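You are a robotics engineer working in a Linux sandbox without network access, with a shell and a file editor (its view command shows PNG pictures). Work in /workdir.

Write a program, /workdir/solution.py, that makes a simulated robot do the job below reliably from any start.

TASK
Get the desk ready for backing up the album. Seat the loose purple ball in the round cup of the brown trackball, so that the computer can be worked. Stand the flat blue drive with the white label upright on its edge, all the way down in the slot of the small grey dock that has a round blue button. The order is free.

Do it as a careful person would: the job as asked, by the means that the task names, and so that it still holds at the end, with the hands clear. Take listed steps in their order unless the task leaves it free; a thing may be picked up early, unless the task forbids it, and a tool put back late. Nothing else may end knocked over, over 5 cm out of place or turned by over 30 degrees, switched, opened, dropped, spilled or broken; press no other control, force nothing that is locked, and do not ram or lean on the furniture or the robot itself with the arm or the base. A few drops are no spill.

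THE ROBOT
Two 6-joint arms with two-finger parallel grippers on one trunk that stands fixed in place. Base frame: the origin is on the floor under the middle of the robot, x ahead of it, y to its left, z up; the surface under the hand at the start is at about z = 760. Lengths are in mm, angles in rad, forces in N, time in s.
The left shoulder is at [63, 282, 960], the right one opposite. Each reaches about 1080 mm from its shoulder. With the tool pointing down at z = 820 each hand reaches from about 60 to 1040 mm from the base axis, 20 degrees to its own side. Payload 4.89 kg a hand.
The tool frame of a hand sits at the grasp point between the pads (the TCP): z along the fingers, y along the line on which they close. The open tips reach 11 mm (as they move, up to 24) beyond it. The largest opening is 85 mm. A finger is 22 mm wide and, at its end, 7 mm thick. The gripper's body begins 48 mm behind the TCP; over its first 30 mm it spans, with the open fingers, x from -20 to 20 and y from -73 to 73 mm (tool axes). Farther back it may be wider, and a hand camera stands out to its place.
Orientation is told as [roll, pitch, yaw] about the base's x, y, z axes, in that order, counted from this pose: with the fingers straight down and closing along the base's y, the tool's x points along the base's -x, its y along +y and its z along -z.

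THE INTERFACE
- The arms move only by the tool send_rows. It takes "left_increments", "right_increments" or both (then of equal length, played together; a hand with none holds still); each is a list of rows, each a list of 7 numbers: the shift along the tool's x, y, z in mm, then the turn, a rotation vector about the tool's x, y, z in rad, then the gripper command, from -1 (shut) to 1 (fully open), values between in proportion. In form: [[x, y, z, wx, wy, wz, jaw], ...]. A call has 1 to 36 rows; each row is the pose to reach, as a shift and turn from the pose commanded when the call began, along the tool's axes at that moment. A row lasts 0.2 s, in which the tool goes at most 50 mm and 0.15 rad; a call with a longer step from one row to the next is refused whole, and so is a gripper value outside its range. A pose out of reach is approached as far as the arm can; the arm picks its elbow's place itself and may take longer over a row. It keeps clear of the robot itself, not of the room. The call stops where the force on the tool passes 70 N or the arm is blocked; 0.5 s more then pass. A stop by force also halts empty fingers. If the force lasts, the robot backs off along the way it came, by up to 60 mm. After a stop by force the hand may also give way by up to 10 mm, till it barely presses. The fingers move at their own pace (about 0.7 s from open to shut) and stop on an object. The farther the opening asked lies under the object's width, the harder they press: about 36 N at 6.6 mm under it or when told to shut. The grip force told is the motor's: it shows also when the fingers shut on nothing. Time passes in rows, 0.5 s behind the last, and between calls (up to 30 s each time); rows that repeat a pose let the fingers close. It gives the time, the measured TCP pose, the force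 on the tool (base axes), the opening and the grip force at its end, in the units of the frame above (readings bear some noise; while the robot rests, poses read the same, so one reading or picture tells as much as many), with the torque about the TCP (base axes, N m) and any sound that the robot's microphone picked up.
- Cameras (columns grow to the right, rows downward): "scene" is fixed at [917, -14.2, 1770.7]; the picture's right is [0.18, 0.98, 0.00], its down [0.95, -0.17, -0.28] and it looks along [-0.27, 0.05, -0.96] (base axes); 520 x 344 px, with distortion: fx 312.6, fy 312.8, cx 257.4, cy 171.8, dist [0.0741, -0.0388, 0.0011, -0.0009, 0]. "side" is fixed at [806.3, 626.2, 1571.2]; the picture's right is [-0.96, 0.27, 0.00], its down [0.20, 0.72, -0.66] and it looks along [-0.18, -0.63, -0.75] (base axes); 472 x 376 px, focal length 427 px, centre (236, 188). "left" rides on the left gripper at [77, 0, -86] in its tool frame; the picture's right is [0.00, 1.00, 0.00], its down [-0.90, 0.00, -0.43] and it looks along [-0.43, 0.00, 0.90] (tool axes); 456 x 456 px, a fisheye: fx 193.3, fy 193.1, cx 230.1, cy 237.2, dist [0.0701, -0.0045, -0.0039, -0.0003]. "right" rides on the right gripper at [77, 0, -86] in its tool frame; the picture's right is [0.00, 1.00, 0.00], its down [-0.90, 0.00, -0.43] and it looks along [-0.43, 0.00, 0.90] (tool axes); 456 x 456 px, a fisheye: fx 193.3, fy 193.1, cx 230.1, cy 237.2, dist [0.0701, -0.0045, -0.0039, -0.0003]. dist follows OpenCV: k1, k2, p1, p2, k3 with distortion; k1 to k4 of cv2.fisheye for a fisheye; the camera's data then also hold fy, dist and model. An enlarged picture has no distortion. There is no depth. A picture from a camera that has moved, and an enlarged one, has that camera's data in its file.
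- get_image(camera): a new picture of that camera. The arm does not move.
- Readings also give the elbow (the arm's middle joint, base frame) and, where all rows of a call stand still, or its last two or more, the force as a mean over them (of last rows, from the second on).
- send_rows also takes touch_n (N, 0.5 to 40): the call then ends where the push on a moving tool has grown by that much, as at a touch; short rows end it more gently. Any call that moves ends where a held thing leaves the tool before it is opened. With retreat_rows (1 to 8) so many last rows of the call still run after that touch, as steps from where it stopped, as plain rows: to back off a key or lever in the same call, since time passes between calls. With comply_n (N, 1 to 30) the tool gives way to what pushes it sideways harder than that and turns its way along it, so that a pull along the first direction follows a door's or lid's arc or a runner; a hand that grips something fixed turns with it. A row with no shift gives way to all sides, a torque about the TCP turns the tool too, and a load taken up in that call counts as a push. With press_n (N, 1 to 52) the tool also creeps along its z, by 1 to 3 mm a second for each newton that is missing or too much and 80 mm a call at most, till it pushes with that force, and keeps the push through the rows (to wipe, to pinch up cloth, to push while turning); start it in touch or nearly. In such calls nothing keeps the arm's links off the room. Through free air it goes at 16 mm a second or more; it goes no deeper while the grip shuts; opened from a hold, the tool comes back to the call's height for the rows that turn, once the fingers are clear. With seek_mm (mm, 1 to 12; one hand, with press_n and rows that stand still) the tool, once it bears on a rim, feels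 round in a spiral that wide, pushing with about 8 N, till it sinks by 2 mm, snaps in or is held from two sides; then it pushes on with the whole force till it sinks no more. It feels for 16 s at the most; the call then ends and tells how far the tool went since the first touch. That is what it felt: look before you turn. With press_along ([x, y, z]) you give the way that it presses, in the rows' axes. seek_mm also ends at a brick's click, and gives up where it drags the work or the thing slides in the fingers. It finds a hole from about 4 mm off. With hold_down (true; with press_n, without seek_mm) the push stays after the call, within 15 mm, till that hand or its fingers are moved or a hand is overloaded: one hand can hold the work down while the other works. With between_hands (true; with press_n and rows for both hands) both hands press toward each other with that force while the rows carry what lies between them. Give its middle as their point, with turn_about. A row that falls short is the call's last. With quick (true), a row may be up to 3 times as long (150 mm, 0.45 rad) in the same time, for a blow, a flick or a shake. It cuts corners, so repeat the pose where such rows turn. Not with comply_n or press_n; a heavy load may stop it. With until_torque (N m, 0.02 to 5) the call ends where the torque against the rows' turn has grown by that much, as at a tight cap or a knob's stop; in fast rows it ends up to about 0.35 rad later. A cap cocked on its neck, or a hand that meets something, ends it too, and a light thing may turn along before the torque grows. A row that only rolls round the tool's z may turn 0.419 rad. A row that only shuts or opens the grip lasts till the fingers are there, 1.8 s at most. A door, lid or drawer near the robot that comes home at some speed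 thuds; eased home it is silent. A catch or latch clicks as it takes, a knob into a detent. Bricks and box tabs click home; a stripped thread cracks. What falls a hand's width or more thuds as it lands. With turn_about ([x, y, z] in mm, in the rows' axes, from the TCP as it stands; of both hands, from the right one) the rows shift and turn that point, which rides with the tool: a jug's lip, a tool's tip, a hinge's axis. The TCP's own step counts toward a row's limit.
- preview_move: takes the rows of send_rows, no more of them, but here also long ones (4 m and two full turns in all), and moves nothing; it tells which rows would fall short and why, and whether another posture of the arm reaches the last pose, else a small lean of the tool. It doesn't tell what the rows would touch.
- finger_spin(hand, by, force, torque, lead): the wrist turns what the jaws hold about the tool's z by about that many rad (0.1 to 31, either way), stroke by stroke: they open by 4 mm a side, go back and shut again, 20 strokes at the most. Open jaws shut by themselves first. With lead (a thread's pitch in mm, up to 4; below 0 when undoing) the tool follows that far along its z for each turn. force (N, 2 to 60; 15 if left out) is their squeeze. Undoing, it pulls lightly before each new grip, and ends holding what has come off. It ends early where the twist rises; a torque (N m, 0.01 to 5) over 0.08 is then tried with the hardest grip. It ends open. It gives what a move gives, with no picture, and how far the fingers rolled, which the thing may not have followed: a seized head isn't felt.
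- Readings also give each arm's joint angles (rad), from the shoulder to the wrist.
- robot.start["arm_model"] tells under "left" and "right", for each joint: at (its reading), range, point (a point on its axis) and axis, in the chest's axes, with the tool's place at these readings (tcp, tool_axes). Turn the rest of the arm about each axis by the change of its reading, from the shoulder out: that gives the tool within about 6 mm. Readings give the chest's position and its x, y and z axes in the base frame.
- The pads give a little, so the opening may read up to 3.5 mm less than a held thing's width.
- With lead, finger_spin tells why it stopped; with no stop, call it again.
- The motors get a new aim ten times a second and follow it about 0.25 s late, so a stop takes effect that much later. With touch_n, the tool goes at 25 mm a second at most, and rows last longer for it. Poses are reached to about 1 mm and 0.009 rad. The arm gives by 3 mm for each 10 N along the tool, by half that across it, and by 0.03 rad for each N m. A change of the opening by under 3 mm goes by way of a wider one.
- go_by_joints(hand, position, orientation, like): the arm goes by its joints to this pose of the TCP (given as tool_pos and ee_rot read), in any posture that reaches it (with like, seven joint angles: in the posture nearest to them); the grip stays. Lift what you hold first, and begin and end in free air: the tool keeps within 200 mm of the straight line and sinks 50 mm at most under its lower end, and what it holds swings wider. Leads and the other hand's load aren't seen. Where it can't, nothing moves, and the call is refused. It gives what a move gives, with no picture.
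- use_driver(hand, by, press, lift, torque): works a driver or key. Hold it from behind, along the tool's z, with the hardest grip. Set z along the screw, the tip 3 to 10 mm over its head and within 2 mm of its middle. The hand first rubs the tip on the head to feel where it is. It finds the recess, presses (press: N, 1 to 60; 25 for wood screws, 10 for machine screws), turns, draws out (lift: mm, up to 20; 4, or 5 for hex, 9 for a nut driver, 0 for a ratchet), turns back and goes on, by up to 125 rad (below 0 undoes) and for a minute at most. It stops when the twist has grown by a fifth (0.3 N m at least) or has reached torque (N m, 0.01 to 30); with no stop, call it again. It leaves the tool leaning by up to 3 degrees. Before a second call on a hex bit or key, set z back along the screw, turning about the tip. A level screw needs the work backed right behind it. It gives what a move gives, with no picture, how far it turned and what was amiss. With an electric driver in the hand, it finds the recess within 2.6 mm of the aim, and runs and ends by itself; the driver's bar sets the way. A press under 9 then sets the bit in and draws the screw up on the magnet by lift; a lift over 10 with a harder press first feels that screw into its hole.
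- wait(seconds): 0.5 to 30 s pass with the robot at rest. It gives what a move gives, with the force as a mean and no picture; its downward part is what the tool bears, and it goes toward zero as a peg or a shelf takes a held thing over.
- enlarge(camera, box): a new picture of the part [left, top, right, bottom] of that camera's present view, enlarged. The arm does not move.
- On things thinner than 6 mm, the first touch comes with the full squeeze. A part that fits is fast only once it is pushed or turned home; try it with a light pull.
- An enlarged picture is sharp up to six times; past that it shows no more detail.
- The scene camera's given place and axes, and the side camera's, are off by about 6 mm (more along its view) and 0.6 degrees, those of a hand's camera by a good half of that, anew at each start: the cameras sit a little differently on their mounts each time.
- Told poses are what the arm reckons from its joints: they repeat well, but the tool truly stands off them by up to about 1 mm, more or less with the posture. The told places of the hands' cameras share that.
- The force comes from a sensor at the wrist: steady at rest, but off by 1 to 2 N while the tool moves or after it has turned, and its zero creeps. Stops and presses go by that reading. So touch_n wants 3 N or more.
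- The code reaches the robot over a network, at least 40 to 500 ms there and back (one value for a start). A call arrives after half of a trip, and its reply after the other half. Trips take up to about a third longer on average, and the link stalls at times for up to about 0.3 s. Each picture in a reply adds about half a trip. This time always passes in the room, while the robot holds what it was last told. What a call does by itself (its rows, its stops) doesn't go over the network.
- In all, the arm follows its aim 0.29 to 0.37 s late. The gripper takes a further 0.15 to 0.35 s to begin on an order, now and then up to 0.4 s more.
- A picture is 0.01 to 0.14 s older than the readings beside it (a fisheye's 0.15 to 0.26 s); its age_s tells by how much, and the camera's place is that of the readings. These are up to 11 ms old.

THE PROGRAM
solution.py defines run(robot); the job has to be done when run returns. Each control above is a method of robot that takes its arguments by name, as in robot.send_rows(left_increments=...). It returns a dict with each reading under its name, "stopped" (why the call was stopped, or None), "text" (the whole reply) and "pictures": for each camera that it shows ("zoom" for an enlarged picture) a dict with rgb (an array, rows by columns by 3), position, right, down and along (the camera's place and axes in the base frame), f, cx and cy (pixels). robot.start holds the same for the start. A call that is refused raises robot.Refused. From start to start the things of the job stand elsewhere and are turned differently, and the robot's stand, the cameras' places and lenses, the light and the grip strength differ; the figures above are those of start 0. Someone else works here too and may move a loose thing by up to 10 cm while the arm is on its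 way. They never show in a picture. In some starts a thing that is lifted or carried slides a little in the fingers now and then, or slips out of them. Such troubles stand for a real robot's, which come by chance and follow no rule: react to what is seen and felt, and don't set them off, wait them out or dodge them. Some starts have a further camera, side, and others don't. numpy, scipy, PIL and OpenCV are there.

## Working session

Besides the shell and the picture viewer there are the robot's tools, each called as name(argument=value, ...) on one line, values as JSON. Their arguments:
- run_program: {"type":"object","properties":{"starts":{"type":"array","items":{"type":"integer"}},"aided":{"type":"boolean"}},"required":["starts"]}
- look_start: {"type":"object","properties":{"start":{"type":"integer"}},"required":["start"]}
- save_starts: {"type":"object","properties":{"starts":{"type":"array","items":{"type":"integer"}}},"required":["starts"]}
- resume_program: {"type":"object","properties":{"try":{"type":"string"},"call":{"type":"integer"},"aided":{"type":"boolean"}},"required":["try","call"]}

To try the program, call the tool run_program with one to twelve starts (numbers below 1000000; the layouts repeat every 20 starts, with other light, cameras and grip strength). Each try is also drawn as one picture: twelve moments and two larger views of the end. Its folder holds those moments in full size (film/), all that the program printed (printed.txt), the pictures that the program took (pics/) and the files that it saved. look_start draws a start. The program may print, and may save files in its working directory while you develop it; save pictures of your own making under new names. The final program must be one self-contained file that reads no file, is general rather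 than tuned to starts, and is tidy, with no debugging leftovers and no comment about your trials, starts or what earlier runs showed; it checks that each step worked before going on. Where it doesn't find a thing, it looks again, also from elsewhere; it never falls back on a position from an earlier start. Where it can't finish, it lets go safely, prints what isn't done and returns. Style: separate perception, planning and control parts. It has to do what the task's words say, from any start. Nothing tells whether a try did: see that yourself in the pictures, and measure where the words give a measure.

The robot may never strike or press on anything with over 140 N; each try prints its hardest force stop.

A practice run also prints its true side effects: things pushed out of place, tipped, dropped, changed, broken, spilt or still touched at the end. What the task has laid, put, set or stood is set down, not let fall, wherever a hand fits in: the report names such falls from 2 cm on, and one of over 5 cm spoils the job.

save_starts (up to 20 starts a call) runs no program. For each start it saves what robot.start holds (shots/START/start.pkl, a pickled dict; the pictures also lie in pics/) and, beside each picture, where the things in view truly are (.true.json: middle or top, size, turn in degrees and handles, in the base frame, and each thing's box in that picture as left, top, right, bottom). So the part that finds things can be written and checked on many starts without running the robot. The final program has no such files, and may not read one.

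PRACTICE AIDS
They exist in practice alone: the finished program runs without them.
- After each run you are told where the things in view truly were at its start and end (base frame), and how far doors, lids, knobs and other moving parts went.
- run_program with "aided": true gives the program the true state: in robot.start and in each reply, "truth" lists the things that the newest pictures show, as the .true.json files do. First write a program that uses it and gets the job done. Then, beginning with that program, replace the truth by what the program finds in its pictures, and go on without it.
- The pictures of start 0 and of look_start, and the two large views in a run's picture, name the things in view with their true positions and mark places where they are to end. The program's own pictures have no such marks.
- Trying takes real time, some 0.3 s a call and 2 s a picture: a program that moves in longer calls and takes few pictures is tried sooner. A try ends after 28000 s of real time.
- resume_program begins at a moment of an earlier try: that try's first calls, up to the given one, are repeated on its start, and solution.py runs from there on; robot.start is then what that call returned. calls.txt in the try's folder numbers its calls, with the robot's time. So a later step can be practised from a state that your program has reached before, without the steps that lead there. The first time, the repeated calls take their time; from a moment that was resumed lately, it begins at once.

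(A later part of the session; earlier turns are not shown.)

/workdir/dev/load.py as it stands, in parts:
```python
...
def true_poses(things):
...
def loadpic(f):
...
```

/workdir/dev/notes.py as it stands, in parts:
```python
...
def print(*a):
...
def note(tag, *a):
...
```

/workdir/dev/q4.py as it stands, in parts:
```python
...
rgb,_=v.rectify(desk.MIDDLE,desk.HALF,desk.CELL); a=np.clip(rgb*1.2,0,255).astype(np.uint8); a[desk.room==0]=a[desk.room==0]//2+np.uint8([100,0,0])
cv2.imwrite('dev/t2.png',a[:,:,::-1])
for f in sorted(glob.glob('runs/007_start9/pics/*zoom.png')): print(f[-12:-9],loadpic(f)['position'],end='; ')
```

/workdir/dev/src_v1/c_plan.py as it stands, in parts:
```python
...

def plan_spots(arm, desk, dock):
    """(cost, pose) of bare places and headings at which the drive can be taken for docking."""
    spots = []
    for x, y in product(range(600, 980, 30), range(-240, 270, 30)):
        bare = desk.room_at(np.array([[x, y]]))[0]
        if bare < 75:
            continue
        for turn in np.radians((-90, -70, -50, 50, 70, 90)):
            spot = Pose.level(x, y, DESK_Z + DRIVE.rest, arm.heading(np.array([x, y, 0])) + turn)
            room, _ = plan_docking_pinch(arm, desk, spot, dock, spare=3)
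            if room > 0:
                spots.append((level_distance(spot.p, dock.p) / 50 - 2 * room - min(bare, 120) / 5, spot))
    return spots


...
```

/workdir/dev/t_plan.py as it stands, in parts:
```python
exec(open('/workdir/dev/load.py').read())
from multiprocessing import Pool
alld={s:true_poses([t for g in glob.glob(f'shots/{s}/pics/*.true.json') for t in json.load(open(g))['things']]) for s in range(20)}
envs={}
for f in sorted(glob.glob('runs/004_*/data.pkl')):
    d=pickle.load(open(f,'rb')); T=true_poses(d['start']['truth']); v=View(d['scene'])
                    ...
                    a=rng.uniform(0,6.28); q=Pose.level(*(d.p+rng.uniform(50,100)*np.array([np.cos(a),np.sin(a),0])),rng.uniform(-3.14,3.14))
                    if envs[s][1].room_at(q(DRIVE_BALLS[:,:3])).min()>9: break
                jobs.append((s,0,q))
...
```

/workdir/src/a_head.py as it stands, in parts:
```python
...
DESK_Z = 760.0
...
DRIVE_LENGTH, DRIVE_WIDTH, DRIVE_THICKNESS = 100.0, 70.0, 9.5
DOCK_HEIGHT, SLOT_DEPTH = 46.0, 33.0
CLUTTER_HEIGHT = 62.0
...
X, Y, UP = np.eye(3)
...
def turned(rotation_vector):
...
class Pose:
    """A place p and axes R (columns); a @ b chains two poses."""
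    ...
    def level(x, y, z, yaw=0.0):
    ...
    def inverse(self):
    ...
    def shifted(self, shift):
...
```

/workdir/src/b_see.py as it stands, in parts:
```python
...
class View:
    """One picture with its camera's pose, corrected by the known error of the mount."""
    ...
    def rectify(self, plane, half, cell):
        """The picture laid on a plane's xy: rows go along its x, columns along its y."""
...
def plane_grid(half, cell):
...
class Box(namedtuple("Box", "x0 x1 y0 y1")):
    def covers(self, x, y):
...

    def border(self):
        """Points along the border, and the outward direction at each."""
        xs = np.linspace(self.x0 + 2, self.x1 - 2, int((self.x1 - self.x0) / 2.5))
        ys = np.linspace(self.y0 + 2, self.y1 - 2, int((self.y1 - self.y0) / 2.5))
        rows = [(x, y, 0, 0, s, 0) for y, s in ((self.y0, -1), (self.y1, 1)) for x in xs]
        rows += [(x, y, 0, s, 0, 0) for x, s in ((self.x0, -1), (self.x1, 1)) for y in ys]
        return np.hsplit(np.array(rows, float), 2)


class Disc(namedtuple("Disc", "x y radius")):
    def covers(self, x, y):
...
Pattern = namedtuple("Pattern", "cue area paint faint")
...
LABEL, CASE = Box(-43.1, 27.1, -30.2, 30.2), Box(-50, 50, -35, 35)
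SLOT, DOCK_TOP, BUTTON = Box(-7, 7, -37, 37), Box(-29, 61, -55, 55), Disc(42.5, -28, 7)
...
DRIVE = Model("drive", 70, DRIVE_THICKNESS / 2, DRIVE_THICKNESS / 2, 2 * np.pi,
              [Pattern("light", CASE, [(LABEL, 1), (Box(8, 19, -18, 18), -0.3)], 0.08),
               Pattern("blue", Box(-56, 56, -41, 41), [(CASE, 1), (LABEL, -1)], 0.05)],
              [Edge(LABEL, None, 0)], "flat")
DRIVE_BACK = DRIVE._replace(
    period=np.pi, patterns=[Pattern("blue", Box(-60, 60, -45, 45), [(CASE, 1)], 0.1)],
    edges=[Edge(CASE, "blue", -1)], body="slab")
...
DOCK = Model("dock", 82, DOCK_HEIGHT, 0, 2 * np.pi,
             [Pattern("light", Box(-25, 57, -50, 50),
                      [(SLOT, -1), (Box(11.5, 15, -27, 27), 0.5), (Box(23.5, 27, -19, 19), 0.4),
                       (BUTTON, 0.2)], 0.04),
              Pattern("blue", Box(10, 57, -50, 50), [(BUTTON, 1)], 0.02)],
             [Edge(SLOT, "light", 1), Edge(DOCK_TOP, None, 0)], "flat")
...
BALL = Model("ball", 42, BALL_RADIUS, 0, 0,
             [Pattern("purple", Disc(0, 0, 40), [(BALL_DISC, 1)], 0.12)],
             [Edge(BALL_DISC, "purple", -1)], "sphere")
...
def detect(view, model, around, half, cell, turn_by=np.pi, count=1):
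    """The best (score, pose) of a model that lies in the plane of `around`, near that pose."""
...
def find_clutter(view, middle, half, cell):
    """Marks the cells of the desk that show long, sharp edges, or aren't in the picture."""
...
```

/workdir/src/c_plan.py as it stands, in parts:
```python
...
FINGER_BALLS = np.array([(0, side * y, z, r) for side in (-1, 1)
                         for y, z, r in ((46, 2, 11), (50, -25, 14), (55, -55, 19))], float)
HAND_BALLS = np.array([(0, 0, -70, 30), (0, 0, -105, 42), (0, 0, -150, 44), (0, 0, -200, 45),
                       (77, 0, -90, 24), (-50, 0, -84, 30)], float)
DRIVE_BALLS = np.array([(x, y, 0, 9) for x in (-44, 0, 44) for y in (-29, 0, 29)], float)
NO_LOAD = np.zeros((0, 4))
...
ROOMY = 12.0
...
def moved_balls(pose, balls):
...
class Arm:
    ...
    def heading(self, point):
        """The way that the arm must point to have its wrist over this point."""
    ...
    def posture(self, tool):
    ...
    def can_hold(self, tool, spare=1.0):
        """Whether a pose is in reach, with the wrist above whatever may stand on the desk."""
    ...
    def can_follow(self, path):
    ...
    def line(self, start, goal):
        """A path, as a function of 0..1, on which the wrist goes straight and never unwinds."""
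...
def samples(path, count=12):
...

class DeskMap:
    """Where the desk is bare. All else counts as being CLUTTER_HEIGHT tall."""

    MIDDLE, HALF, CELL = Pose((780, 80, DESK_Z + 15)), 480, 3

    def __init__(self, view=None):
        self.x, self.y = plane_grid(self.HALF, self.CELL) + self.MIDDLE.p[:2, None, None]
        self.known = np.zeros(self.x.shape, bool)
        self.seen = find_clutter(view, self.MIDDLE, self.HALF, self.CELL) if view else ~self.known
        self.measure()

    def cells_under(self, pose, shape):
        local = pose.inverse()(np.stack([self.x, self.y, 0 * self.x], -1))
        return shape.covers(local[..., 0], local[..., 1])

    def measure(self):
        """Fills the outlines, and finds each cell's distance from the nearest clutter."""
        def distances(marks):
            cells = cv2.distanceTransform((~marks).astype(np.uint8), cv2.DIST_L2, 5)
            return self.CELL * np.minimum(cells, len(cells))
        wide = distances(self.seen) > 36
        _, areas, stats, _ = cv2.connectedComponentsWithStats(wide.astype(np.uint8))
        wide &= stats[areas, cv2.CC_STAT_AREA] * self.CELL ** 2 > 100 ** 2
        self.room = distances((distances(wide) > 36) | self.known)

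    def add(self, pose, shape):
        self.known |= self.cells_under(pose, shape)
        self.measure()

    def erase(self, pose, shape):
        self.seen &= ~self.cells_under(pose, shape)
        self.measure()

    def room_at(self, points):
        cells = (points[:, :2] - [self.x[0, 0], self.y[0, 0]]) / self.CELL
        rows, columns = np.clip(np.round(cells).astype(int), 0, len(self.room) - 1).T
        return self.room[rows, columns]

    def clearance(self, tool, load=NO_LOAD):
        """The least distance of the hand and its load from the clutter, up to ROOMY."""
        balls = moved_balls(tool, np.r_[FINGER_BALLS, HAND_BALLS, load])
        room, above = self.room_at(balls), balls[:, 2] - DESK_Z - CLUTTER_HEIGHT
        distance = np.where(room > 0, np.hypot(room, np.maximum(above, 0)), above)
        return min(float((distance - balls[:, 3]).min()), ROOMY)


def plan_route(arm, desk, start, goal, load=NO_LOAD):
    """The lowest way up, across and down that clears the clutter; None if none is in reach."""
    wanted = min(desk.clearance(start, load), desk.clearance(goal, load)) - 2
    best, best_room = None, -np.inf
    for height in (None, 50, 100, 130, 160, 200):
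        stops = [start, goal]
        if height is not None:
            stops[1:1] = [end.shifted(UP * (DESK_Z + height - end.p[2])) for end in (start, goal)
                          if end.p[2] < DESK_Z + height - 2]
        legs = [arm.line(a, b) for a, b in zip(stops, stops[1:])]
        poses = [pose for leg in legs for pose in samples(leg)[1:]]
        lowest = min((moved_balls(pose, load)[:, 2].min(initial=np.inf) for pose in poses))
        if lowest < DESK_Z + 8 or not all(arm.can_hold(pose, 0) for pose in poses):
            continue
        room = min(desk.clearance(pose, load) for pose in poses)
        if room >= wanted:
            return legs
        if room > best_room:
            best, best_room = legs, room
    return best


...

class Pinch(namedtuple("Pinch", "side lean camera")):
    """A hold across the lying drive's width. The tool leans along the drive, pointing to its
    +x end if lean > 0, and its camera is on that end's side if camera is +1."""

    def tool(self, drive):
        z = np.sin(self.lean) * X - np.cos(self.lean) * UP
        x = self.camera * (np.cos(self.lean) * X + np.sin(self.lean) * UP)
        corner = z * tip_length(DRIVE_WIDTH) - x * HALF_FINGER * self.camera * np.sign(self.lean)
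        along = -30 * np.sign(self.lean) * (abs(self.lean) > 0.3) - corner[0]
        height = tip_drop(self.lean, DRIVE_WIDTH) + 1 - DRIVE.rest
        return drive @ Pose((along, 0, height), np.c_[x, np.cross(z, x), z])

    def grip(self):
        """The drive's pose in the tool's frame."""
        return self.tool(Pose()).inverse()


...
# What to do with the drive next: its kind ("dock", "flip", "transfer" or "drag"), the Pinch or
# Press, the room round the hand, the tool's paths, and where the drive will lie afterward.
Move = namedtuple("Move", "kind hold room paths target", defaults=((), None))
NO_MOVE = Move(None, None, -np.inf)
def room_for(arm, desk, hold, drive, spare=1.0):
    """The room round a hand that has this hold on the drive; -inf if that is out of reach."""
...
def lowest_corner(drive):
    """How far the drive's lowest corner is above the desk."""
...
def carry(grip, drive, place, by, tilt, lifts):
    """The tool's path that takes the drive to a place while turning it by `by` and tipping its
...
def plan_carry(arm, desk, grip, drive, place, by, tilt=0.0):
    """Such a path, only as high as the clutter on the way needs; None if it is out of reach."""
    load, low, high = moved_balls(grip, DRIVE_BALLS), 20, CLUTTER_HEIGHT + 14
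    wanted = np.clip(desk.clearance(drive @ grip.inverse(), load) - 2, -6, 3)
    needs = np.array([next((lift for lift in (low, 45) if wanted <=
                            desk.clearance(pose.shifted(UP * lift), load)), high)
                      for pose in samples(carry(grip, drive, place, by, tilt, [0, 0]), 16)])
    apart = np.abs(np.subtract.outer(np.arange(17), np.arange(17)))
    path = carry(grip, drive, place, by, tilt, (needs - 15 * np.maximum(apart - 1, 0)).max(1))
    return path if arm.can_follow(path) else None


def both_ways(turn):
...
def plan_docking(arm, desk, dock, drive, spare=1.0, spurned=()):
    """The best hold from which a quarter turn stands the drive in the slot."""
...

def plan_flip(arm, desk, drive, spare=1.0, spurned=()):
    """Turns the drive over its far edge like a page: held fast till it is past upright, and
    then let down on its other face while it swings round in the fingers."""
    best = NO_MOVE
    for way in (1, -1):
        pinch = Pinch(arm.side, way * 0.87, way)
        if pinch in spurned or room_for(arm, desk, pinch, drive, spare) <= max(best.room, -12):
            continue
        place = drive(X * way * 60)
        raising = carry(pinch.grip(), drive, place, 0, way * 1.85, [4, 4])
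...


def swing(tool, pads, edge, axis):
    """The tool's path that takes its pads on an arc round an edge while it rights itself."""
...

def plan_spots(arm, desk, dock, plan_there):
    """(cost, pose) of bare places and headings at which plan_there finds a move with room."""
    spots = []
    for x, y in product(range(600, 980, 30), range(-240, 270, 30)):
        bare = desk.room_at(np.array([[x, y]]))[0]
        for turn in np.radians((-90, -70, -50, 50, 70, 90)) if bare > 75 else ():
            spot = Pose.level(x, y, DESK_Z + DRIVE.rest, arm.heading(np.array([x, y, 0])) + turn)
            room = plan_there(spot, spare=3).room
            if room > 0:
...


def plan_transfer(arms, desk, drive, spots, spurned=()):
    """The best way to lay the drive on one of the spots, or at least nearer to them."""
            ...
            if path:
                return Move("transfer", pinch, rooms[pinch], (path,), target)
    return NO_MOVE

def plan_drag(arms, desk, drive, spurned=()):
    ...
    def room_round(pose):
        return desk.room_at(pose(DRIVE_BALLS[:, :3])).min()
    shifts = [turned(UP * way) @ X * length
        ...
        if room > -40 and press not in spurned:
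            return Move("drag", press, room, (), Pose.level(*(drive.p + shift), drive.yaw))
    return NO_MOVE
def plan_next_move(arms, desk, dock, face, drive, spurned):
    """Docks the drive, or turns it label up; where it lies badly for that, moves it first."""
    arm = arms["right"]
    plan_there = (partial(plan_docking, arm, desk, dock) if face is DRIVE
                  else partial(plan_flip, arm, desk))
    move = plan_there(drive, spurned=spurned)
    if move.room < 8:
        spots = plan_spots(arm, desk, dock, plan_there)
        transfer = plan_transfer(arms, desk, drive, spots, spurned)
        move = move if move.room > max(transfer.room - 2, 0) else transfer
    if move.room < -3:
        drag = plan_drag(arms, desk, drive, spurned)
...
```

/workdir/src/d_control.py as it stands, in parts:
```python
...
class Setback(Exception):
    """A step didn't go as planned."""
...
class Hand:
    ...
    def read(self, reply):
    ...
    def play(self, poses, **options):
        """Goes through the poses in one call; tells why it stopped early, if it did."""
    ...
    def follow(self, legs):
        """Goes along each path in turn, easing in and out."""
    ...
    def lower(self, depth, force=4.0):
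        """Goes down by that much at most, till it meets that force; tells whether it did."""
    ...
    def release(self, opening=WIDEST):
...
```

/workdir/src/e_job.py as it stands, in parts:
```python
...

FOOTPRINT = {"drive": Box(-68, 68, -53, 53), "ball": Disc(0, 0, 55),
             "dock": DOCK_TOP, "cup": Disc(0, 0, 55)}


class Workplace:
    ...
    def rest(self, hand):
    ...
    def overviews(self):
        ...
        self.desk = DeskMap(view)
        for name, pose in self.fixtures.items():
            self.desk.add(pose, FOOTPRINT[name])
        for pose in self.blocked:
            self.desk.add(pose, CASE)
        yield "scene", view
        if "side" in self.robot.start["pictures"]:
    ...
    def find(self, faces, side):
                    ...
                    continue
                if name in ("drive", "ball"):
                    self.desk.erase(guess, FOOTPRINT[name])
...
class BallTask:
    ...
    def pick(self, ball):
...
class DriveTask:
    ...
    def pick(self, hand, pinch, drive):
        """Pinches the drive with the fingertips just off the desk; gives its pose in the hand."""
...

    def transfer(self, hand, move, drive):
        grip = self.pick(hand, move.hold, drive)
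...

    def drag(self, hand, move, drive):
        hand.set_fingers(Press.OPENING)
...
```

```bash
cd /workdir && cat > dev/q6.py <<'E'
import sys; sys.argv=['x','none']
exec(open('/workdir/dev/t_plan.py').read().split("if __name__")[0])
for s in (13,18):
    arms,desk,dock=envs[s]; d=alld[s]['drive']; print(s,dock.p,d.p)
    for side in arms: print(side,[(l,c,round(r)) for l in (0,15,-15,25,-25,35,-35,44,-44) for c in (1,-1) for r in [room_for(arms[side],desk,Pinch(side,np.radians(l),c),d)] if np.isfinite(r)])
arms,desk,dock=envs[8]; arm=arms['right']
for x,y,t in((810,0,90),(810,0,-90),(840,-30,90),(780,30,-90)):
  drive=Pose.level(x,y,764.75,arm.heading(np.array([x,y,0]))+np.radians(t))
  for way in(1,-1):
    pinch=Pinch('right',way*.87,way); print(x,y,t,way,'room',room_for(arm,desk,pinch,drive,3))
    place = drive(X * way * 60)
    raising = carry(pinch.grip(), drive, place, 0, way * 1.85, [4, 4])
    top = raising(1).shifted(-UP * 5)
    edge = (top @ pinch.grip())([way * DRIVE_LENGTH / 2, 0, DRIVE.face])
    pads = (top @ pinch.grip())([-way * 30, 0, 1])
    sinking = swing(top, pads, edge, way * drive.R[:, 1])
    load = moved_balls(pinch.grip(), DRIVE_BALLS)
    print('  ',[(round(desk.clearance(p,load)),int(arm.can_hold(p,.3))) for p in samples(raising,6)],[(round(desk.clearance(p)),int(arm.can_hold(p,.3))) for p in samples(sinking,4)], arm.posture(top).angles, sinking(1).p, edge)
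E
python3 dev/q6.py
```

```text
13 [ 866. -210.  806.] [ 985.   -109.    764.75]
left []
right [(25, 1, -10), (25, -1, -16), (35, 1, -24), (35, -1, -36), (44, 1, -46), (44, -1, -54)]
18 [ 866. -210.  806.] [973.   -53.   764.75]
left []
right [(25, 1, -10), (25, -1, -16), (35, 1, -26), (35, -1, -36), (44, 1, -46), (44, -1, -54)]
810 0 90 1 room -inf
   [(-18, 1), (12, 1), (12, 1), (12, 1), (12, 1), (12, 0), (-17, 0)] [(-22, 0), (-8, 0), (0, 0), (4, 0), (4, 0)] [ 0.67  0.44 -0.91 -2.1 ] [762.12 129.61 795.36] [792.4   47.64 759.  ]
810 0 90 -1 room -inf
   [(12, 0), (12, 1), (12, 1), (12, 1), (12, 1), (12, 1), (-16, 1)] [(-20, 1), (-7, 1), (0, 1), (-3, 1), (-17, 1)] [0.02 0.45 0.9  2.13] [ 857.88 -129.61  795.36] [827.6  -47.64 759.  ]
810 0 -90 1 room -inf
   [(12, 0), (12, 1), (12, 1), (12, 1), (12, 1), (12, 1), (-16, 1)] [(-20, 1), (-7, 1), (0, 1), (-3, 1), (-17, 1)] [0.02 0.45 0.9  2.13] [ 857.88 -129.61  795.36] [827.6  -47.64 759.  ]
810 0 -90 -1 room -inf
   [(-18, 1), (12, 1), (12, 1), (12, 1), (12, 1), (12, 0), (-17, 0)] [(-22, 0), (-8, 0), (0, 0), (4, 0), (4, 0)] [ 0.67  0.44 -0.91 -2.1 ] [762.12 129.61 795.36] [792.4   47.64 759.  ]
840 -30 90 1 room -inf
   [(-15, 1), (5, 1), (12, 1), (12, 1), (12, 1), (12, 0), (-14, 0)] [(-17, 0), (-8, 0), (0, 0), (4, 0), (4, 0)] [ 0.62  0.43 -0.91 -2.1 ] [797.94 101.61 795.36] [824.54  18.38 759.  ]
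840 -30 90 -1 room -inf
   [(12, 0), (12, 1), (12, 1), (12, 1), (12, 1), (12, 1), (-14, 1)] [(-17, 1), (-8, 1), (-10, 1), (-23, 1), (-39, 1)] [-0.02  0.45  0.9   2.12] [ 882.06 -161.61  795.36] [855.46 -78.38 759.  ]
780 30 -90 1 room -inf
   [(-12, 1), (12, 1), (12, 1), (12, 1), (12, 1), (12, 1), (-17, 1)] [(-22, 1), (-8, 1), (0, 1), (4, 1), (4, 1)] [0.06 0.46 0.9  2.13] [833.81 -97.26 795.36] [799.78 -16.78 759.  ]
780 30 -90 -1 room -inf
   [(12, 1), (12, 1), (12, 1), (12, 1), (12, 1), (12, 1), (-17, 0)] [(-22, 0), (-6, 0), (3, 0), (-7, 0), (-39, 1)] [ 0.72  0.44 -0.91 -2.11] [726.19 157.26 795.36] [760.22  76.78 759.  ]
```

```bash
cd /workdir && cat > dev/q6.py <<'E'
exec(open('/workdir/dev/load.py').read())
ims=[]
for f in sorted(glob.glob('runs/004_*/data.pkl')):
    d=pickle.load(open(f,'rb')); T=true_poses(d['start']['truth']); v=View(d['scene'])
    sh=(T['dock'].p-detect(v,DOCK,T['dock'],50,3)[0][1].p)*(1,1,0); v=View(d['scene'],np.r_[sh@v.told.R,0,0,0])
    seen={m.name:detect(v,m,T[m.name],50,3)[0][1] for m in(DRIVE,BALL)}
    desk=DeskMap(v)
    for n in seen: desk.erase(seen[n],FOOTPRINT[n]); desk.erase(T[n],FOOTPRINT[n])
    for n in('dock','cup'): desk.add(T[n],FOOTPRINT[n])
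    rgb,_=v.rectify(desk.MIDDLE,desk.HALF,desk.CELL); a=np.clip(rgb*1.2,0,255).astype(np.uint8); a[desk.room==0]=a[desk.room==0]//2+np.uint8([100,0,0]); a[desk.seen]=a[desk.seen]//2+np.uint8([100,100,0])
    cv2.putText(a,f[9:16]+str(T['dock'].p[:2]),(4,14),0,.45,(255,255,255)); ims.append(a)
cv2.imwrite('dev/t2.png',np.vstack([np.hstack(ims[:5]),np.hstack(ims[5:])])[:,:,::-1])
E
python3 dev/q6.py
```

```text
(no output)
```

View /workdir/dev/t2.png

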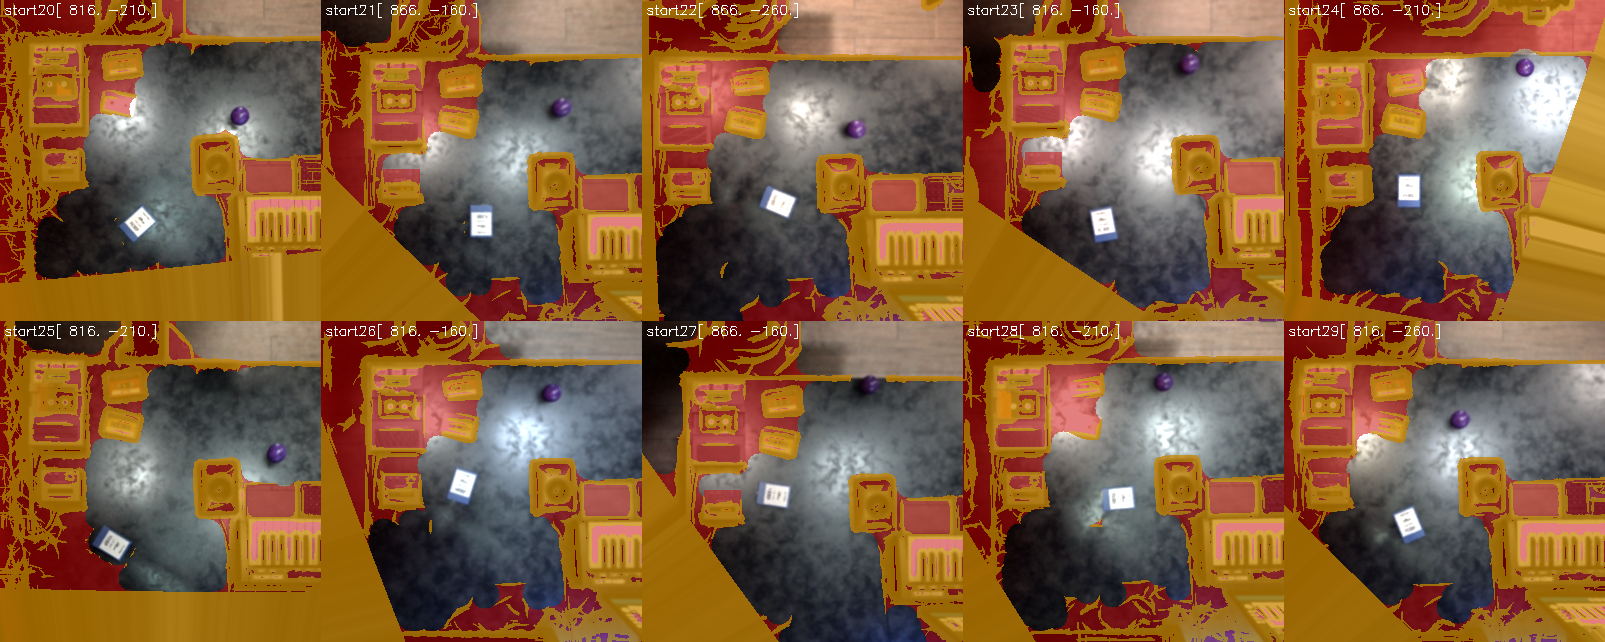

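```bash
cd /workdir && cat > dev/q6.py <<'E'
import sys; sys.argv=['x','none']
exec(open('/workdir/dev/t_plan.py').read().split("if __name__")[0])
for s in (13,18):
    arms,desk,dock=envs[s]; d=alld[s]['drive']; print(s,dock.p,d.p,np.degrees(d.yaw))
    for l in (15,25,35):
        tool=Pinch('right',np.radians(l),1).tool(d); b=moved_balls(tool,np.r_[FINGER_BALLS,HAND_BALLS])
        print(l,arms['right'].posture(tool).slack,arms['right'].posture(tool).angles, desk.room_at(b).round(), desk.clearance(tool))
E
python3 dev/q6.py
```

```text
13 [ 866. -210.  806.] [ 985.   -109.    764.75] 69.0
15 -16.23772038647587 [ 0.14 -0.13  0.23 -2.09] [ 70.  61.  50. 123. 124. 122.  77.  72.  62.  56. 134.  47.] 12.0
25 25.90805919887225 [ 0.06 -0.19  0.39 -2.04] [ 39.  26.  15. 101.  90.  80.  51.  43.  34.  13.  90.  15.] -9.740990701590793
35 46.177598095257395 [ 0.02 -0.26  0.56 -2.03] [37. 21.  6. 97. 85. 70. 43. 32.  8.  0. 72.  6.] -24.0
18 [ 866. -210.  806.] [973.   -53.   764.75] 63.0
15 -17.916257792183387 [ 0.2  -0.17  0.2  -2.26] [116. 108. 104. 137. 131. 126. 101.  91.  80.  68. 105.  54.] 12.0
25 33.028169706959716 [ 0.14 -0.26  0.35 -2.22] [ 83.  73.  61. 107.  98.  92.  60.  46.  31.  11. 116.  15.] -9.740990701590793
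35 57.24565424126922 [ 0.1  -0.36  0.5  -2.23] [ 80.  66.  52. 105.  92.  84.  48.  31.   8.   0.  92.   4.] -25.800000190734863
```

```bash
cd /workdir && python3 - <<'E'
p='src/b_see.py'; s=open(p).read()
s=s.replace('''    def border(self):
        """Points along the border''','''    def grown(self, by):
        return Box(self.x0 - by, self.x1 + by, self.y0 - by, self.y1 + by)

    def border(self):
        """Points along the border''')
s=s.replace('Pattern("blue", Box(-56, 56, -41, 41), ','Pattern("blue", CASE.grown(6), ').replace('Pattern("blue", Box(-60, 60, -45, 45), ','Pattern("blue", CASE.grown(10), ')
open(p,'w').write(s)

p='src/c_plan.py'; s=open(p).read()
a=s.index('class DeskMap'); b=s.index('def plan_route')
s=s[:a]+'''class DeskMap:
    """Where the desk is bare. What has only been seen counts as being CLUTTER_HEIGHT tall."""

    MIDDLE, HALF, CELL = Pose((780, 80, DESK_Z + 15)), 480, 3

    def __init__(self, view=None):
        self.x, self.y = plane_grid(self.HALF, self.CELL) + self.MIDDLE.p[:2, None, None]
        self.seen = (find_clutter(view, self.MIDDLE, self.HALF, self.CELL) if view
                     else np.ones(self.x.shape, bool))
        # One layer for what was seen, then one for each known thing: distances, and a height.
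        self.rooms, self.heights = self.filled_outlines()[None], np.array([[CLUTTER_HEIGHT]])

    def cells_under(self, pose, shape):
        local = pose.inverse()(np.stack([self.x, self.y, 0 * self.x + pose.p[2]], -1))
        return shape.covers(local[..., 0], local[..., 1])

    def distances(self, marks):
        cells = cv2.distanceTransform((~marks).astype(np.uint8), cv2.DIST_L2, 5)
        return self.CELL * np.minimum(cells, len(cells))

    def filled_outlines(self):
        """Each cell's distance from the clutter, with narrow gaps and small holes closed."""
        wide = self.distances(self.seen) > 36
        _, areas, stats, _ = cv2.connectedComponentsWithStats(wide.astype(np.uint8))
        wide &= stats[areas, cv2.CC_STAT_AREA] * self.CELL ** 2 > 100 ** 2
        return self.distances(self.distances(wide) > 36)

    def add(self, pose, shape, height):
        self.rooms = np.r_[self.rooms, self.distances(self.cells_under(pose, shape))[None]]
        self.heights = np.r_[self.heights, [[height]]]

    def erase(self, pose, shape):
        self.seen &= ~self.cells_under(pose, shape)
        self.rooms[0] = self.filled_outlines()

    def rooms_at(self, points):
        cells = (np.asarray(points)[:, :2] - [self.x[0, 0], self.y[0, 0]]) / self.CELL
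        rows, columns = np.clip(np.round(cells).astype(int), 0, len(self.x) - 1).T
        return self.rooms[:, rows, columns]

    def bare_round(self, *points):
        """How far the desk is bare round all of these points."""
        return float(self.rooms_at(points).min())

    def clearance(self, tool, load=NO_LOAD):
        """The least distance of the hand and its load from the clutter, up to ROOMY."""
        balls = moved_balls(tool, np.r_[FINGER_BALLS, HAND_BALLS, load])
        room, above = self.rooms_at(balls), balls[:, 2] - DESK_Z - self.heights
        distance = np.where(room > 0, np.hypot(room, np.maximum(above, 0)), above)
        return min(float((distance - balls[:, 3]).min()), ROOMY)


'''+s[b:]
a=s.index('def plan_flip'); b=s.index('def plan_spots')
s=s[:a]+'''def toppling(tool, grip):
    """The tool's path that lays a drive, held just past upright on the desk, on its other face:
    the pads go on an arc round its lower edge, and it swings round between them."""
    drive = tool @ grip
    edge, pads = drive([[DRIVE_LENGTH / 2, 0, DRIVE.face], [-PINCH_AT, 0, 2]])

    def at(t):
        onward, back = turned(drive.R[:, 1] * 1.2 * t), turned(drive.R[:, 1] * -0.7 * t)
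        return Pose(edge + onward @ (pads - edge) + back @ (tool.p - pads), back @ tool.R)
    return at


def plan_flip(arm, desk, move, drive):
    """Makes a docking move into one that turns the drive over on the barest part of the desk."""
    grip, places = move.hold.grip(), []
    for x, y, turn in product(range(660, 900, 30), range(-150, 210, 30), (0, 0.5, -0.5)):
        heading = arm.heading(np.array([x, y, 0])) + turn
        landing = Pose.level(x, y, DESK_Z + DRIVE.rest, heading + np.pi)
        bare = desk.bare_round(*landing([[-60, 0, 0], [25, 0, 0]]))
        places.append((10 * abs(turn) + x / 20 - min(bare, 100), landing))
    for _, landing in sorted(places, key=lambda place: place[0])[:60]:
        for by in both_ways(landing.yaw - drive.yaw):
            path = plan_carry(arm, desk, grip, drive, landing(-45 * X), by, 1.72)
            if path:
                down = toppling(path(1).shifted(-UP * lowest_corner(path(1) @ grip)), grip)
                if arm.can_follow(down) and min(map(desk.clearance, samples(down))) > 0:
                    return move._replace(kind="flip", path=path, target=landing)
    return NO_MOVE


'''+s[b:]
s=s.replace('''along = -30 * np.sign(self.lean) * (abs''','''along = -PINCH_AT * np.sign(self.lean) * (abs''')
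s=s.replace('''class Pinch(''','''# How far from its middle a leaning tool pinches the drive, so that the dock can take the rest.
PINCH_AT = 30.0


class Pinch(''')
s=s.replace('''the tool's paths, and where the drive will lie afterward.
Move = namedtuple("Move", "kind hold room paths target", defaults=((), None))''','''the tool's path, and where the drive will lie afterward.
Move = namedtuple("Move", "kind hold room path target", defaults=(None, None))''')
s=s.replace('Move("transfer", pinch, rooms[pinch], (path,), target)','Move("transfer", pinch, rooms[pinch], path, target)').replace('Move("drag", press, room, (), Pose','Move("drag", press, room, None, Pose')
s=s.replace('''def plan_spots(arm, desk, dock, plan_there):
    """(cost, pose) of bare places and headings at which plan_there finds a move with room."""''','''def plan_spots(arm, desk, dock):
    """(cost, pose) of bare places and headings at which the drive can be taken for docking."""''')
s=s.replace('bare = desk.room_at(np.array([[x, y]]))[0]','bare = desk.bare_round((x, y))').replace('room = plan_there(spot, spare=3).room','room = plan_docking(arm, desk, dock, spot, spare=3).room')
s=s.replace('return desk.room_at(pose(DRIVE_BALLS[:, :3])).min()','return desk.bare_round(*pose(DRIVE_BALLS[:, :3]))')
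a=s.index('    arm = arms["right"]\n    plan_there'); b=s.index('    if move.room < -3')
s=s[:a]+'''    arm = arms["right"]
    move = plan_docking(arm, desk, dock, drive, spurned=spurned)
    if move.kind and face is DRIVE_BACK:
        move = plan_flip(arm, desk, move, drive)
    if move.room < 8:
        transfer = plan_transfer(arms, desk, drive, plan_spots(arm, desk, dock), spurned)
        move = move if move.room > max(transfer.room - 2, 0) else transfer
'''+s[b:]
s=s.replace('''    needs = np.array([next((lift for lift in (low, 45) if wanted <=''','''    needs = np.array([next((lift for lift in (low, 40, 60) if wanted <=''')
open(p,'w').write(s)

p='src/e_job.py'; s=open(p).read()
s=s.replace('''FOOTPRINT = {"drive": Box(-68, 68, -53, 53), "ball": Disc(0, 0, 55),
             "dock": DOCK_TOP, "cup": Disc(0, 0, 55)}
''','''# The area that a loose thing's edges mark on the desk's map.
MARKED_BY = {"drive": CASE.grown(28), "ball": Disc(0, 0, 55)}
''')
s=s.replace('''        for name, pose in self.fixtures.items():
            self.desk.add(pose, FOOTPRINT[name])
        for pose in self.blocked:
            self.desk.add(pose, CASE)
''','''        if "dock" in self.fixtures:
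            self.desk.erase(self.fixtures["dock"], DOCK_TOP.grown(22))
            self.desk.add(self.fixtures["dock"], DOCK_TOP.grown(3), DOCK_HEIGHT + 2)
        if "cup" in self.fixtures:
            self.desk.add(self.fixtures["cup"], Disc(0, 0, 55), CLUTTER_HEIGHT)
        for pose in self.blocked:
            self.desk.add(pose, CASE, CLUTTER_HEIGHT)
''')
s=s.replace('if name in ("drive", "ball"):','if name in MARKED_BY:').replace('FOOTPRINT[name]','MARKED_BY[name]')
a=s.index('    def transfer(self'); b=s.index('    def drag(self')
s=s[:a]+'''    def take_along(self, hand, move, drive):
        """Picks the drive up, carries it along the move's path and lowers it onto the desk."""
        grip = self.pick(hand, move.hold, drive)
        hand.follow([hand.arm.line(hand.pose, move.path(0)), move.path])
        hand.lower(lowest_corner(hand.pose @ grip) + 12, force=6)
        note("laid", lowest_corner(hand.pose @ grip))
        if lowest_corner(hand.pose @ grip) > 9:
            self.place.blocked.append(move.target)
            raise Setback("something lies where the drive was to be laid")
        return grip

    def transfer(self, hand, move, drive):
        self.take_along(hand, move, drive)
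        hand.release()

    def flip(self, hand, move, drive):
        grip = self.take_along(hand, move, drive)
        hand.play(samples(toppling(hand.pose.shifted(-UP * 1.5), grip), 30), touch_n=30)
        hand.lower(25, force=8)
        hand.release()

'''+s[b:]
open(p,'w').write(s)

p='dev/t_plan.py'; s=open(p).read()
s=s.replace("FOOTPRINT[n]","MARKED_BY[n]").replace("    for n in('dock','cup'): desk.add(T[n],MARKED_BY[n])","    desk.erase(T['dock'],DOCK_TOP.grown(22)); desk.add(T['dock'],DOCK_TOP.grown(3),48); desk.add(T['cup'],Disc(0,0,55),62)")
s=s.replace("envs[s][1].room_at(q(DRIVE_BALLS[:,:3])).min()>9","envs[s][1].bare_round(*q(DRIVE_BALLS[:,:3]))>9").replace('Pool(4)','Pool(2)')
s=s.replace("for f in sorted(glob.glob('runs/004_*/data.pkl')):\n    d=pickle.load(open(f,'rb')); T=true_poses(d['start']['truth']); v=View(d['scene'])","""for f in sorted(glob.glob('runs/004_*/data.pkl'))+[10]:
    if f==10: d={'start':pickle.load(open('shots/10/start.pkl','rb')),'scene':loadpic(sorted(glob.glob('runs/007_start10/pics/*scene.png'))[1])}; T=alld[10]
    else: d=pickle.load(open(f,'rb')); T=true_poses(d['start']['truth'])
    v=View(d['scene'])""")
open(p,'w').write(s)
E
dev/build.sh dev && OMP_NUM_THREADS=1 python3 dev/t_plan.py start && OMP_NUM_THREADS=1 python3 dev/t_plan.py back | head -8
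```

```text
1439 solution.py
0 flat [975.  14.] -48: [transfer l 25 c1 r12 [930. -60.] -36] [dock r 45 c1 r12 ROUTE] 0.7s
1 flat [966.  85.] -180: [transfer r -35 c-1 r12 [630. 210.] 129] [dock r 45 c1 r12 lifts 20,61,76,60,60] 0.3s
2 flat [906.  10.] -112: [transfer r -25 c-1 r12 [840. -60.] -54] [dock r 45 c1 r12 lifts 20,20,60,60,60] 0.5s
3 flat [972.  19.] 10: [transfer l 25 c1 r12 [840.  60.] 73] [dock r 41 c1 r12 lifts 20,20,30,60,60] 0.6s
4 flat [875. -29.] -2: [dock r 41 c1 r9 lifts 31,76,61,60,60] 0.0s
5 flat [965. -66.] -121: [transfer r -25 c-1 r12 [810. -30.] -52] [dock r 45 c1 r12 lifts 20,30,60,60,60] 0.4s
6 flat [793.  23.] -18: [transfer l 0 c-1 r12 [810.  30.] -28] [dock r 45 c1 r12 lifts 20,30,60,60,60] 0.3s
7 flat [821.  -3.] -98: [transfer l 0 c1 r12 [840.  30.] -49] [dock r 45 c1 r12 ROUTE] 0.5s
8 flat [835.  67.] -85: [transfer l 0 c1 r12 [780. -30.] -71] [dock r 45 c1 r12 lifts 20,45,60,60,60] 0.4s
9 flat [910. -24.] 22: [transfer l 25 c1 r12 [810. -30.] 68] [dock r 45 c1 r12 lifts 20,20,30,60,60] 0.6s
10 flat [986.  65.] 176: [transfer l -25 c1 r10 [870.  60.] 72] [dock r 45 c1 r12 ROUTE] 0.2s
11 flat [853. -51.] -31: [transfer r 0 c1 r12 [840.   0.] -30] [dock r 45 c1 r12 lifts 20,46,76,60,60] 0.4s
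12 flat [934.  -9.] 140: [transfer l -25 c-1 r12 [840. -30.] 108] [dock r 45 c1 r12 lifts 20,20,30,60,60] 0.6s
13 flat [ 985. -109.] 69: [drag r 23 c r6 [886. -10.] 69] [transfer r 15 c1 r12 [870.  30.] 71] [dock r 45 c1 r12 lifts 20,20,20,60,60] 0.8s
14 flat [944.  11.] -102: [transfer r -35 c-1 r12 [810. -60.] -54] [dock r 45 c1 r12 lifts 20,20,60,60,60] 0.6s
15 flat [752.  19.] 77: [dock r 41 c1 r9 lifts 20,20,30,60,60] 0.0s
16 flat [863.   6.] 18: [transfer l 15 c1 r12 [840.  30.] 71] [dock r 45 c1 r12 lifts 20,20,20,60,60] 0.6s
17 flat [ 961. -135.] -126: [transfer r -15 c-1 r12 [780. -30.] -71] [dock r 45 c1 r12 lifts 20,45,60,60,60] 0.7s
18 flat [973. -53.] 63: [transfer r 25 c1 r6 [930.  30.] 69] [dock r 45 c1 r12 ROUTE] 0.4s
19 flat [783.  38.] 35: [transfer l 0 c1 r12 [840.  30.] 71] [dock r 45 c1 r12 lifts 20,20,20,60,60] 0.5s
0 slab [975.  14.] -48: [transfer l 25 c1 r12 [930. -60.] -36] [flip r 45 c1 r12 [750. -30.] -132] [transfer l 0 c1 r12 [780. -30.] -71] [dock r 45 c1 r12 lifts 20,45,60,60,60] 1.4s
1 slab [966.  85.] -180: [transfer r -35 c-1 r12 [630. 210.] 129] [flip r 45 c1 r12 [840.  30.] -159] [transfer l 0 c1 r12 [840.  30.] -49] [dock r 45 c1 r12 ROUTE] 0.6s
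2 slab [906.  10.] -112: [transfer r -25 c-1 r12 [840. -60.] -54] [flip r 45 c1 r12 [840. -90.] -166] [transfer r 0 c1 r12 [840. -30.] 108] [dock r 45 c1 r12 lifts 20,20,30,60,60] 0.9s
3 slab [972.  19.] 10: [transfer l 25 c1 r12 [840.  60.] 73] [transfer l 0 c1 r12 [840.  60.] 73] [transfer l 0 c1 r12 [840.  60.] 73] [transfer l 0 c1 r12 [840.  60.] 73] [transfer l 0 c1 r12 [840.  60.] 73] [transfer l 0 c1 r12 [840.  60.] 73] LOOP 4.5s
4 slab [875. -29.] -2: [transfer r 15 c1 r12 [870.   0.] -31] [flip r 45 c1 r12 [660.  90.] -178] [transfer r -35 c-1 r9 [630. 180.] 127] [dock r 45 c1 r12 lifts 20,61,76,60,60] 1.5s
5 slab [965. -66.] -121: [transfer r -25 c-1 r12 [810. -30.] -52] [flip r 45 c1 r12 [780. -30.] -161] [transfer l 0 c1 r12 [780. -30.] -71] [dock r 45 c1 r12 lifts 20,45,60,60,60] 1.0s
6 slab [793.  23.] -18: [transfer l 0 c-1 r12 [810.  30.] -28] [flip r 45 c1 r12 [810.  30.] -158] [transfer l 0 c1 r12 [810.  60.] 114] [dock r 45 c1 r12 lifts 20,20,30,60,60] 1.3s
7 slab [821.  -3.] -98: [transfer l 0 c1 r12 [840.  30.] -49] [transfer l 0 c1 r12 [840.  30.] -49] [transfer l 0 c1 r12 [840.  30.] -49] [transfer l 0 c1 r12 [840.  30.] -49] [transfer l 0 c1 r12 [840.  30.] -49] [transfer l 0 c1 r12 [840.  30.] -49] LOOP 3.8s
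```

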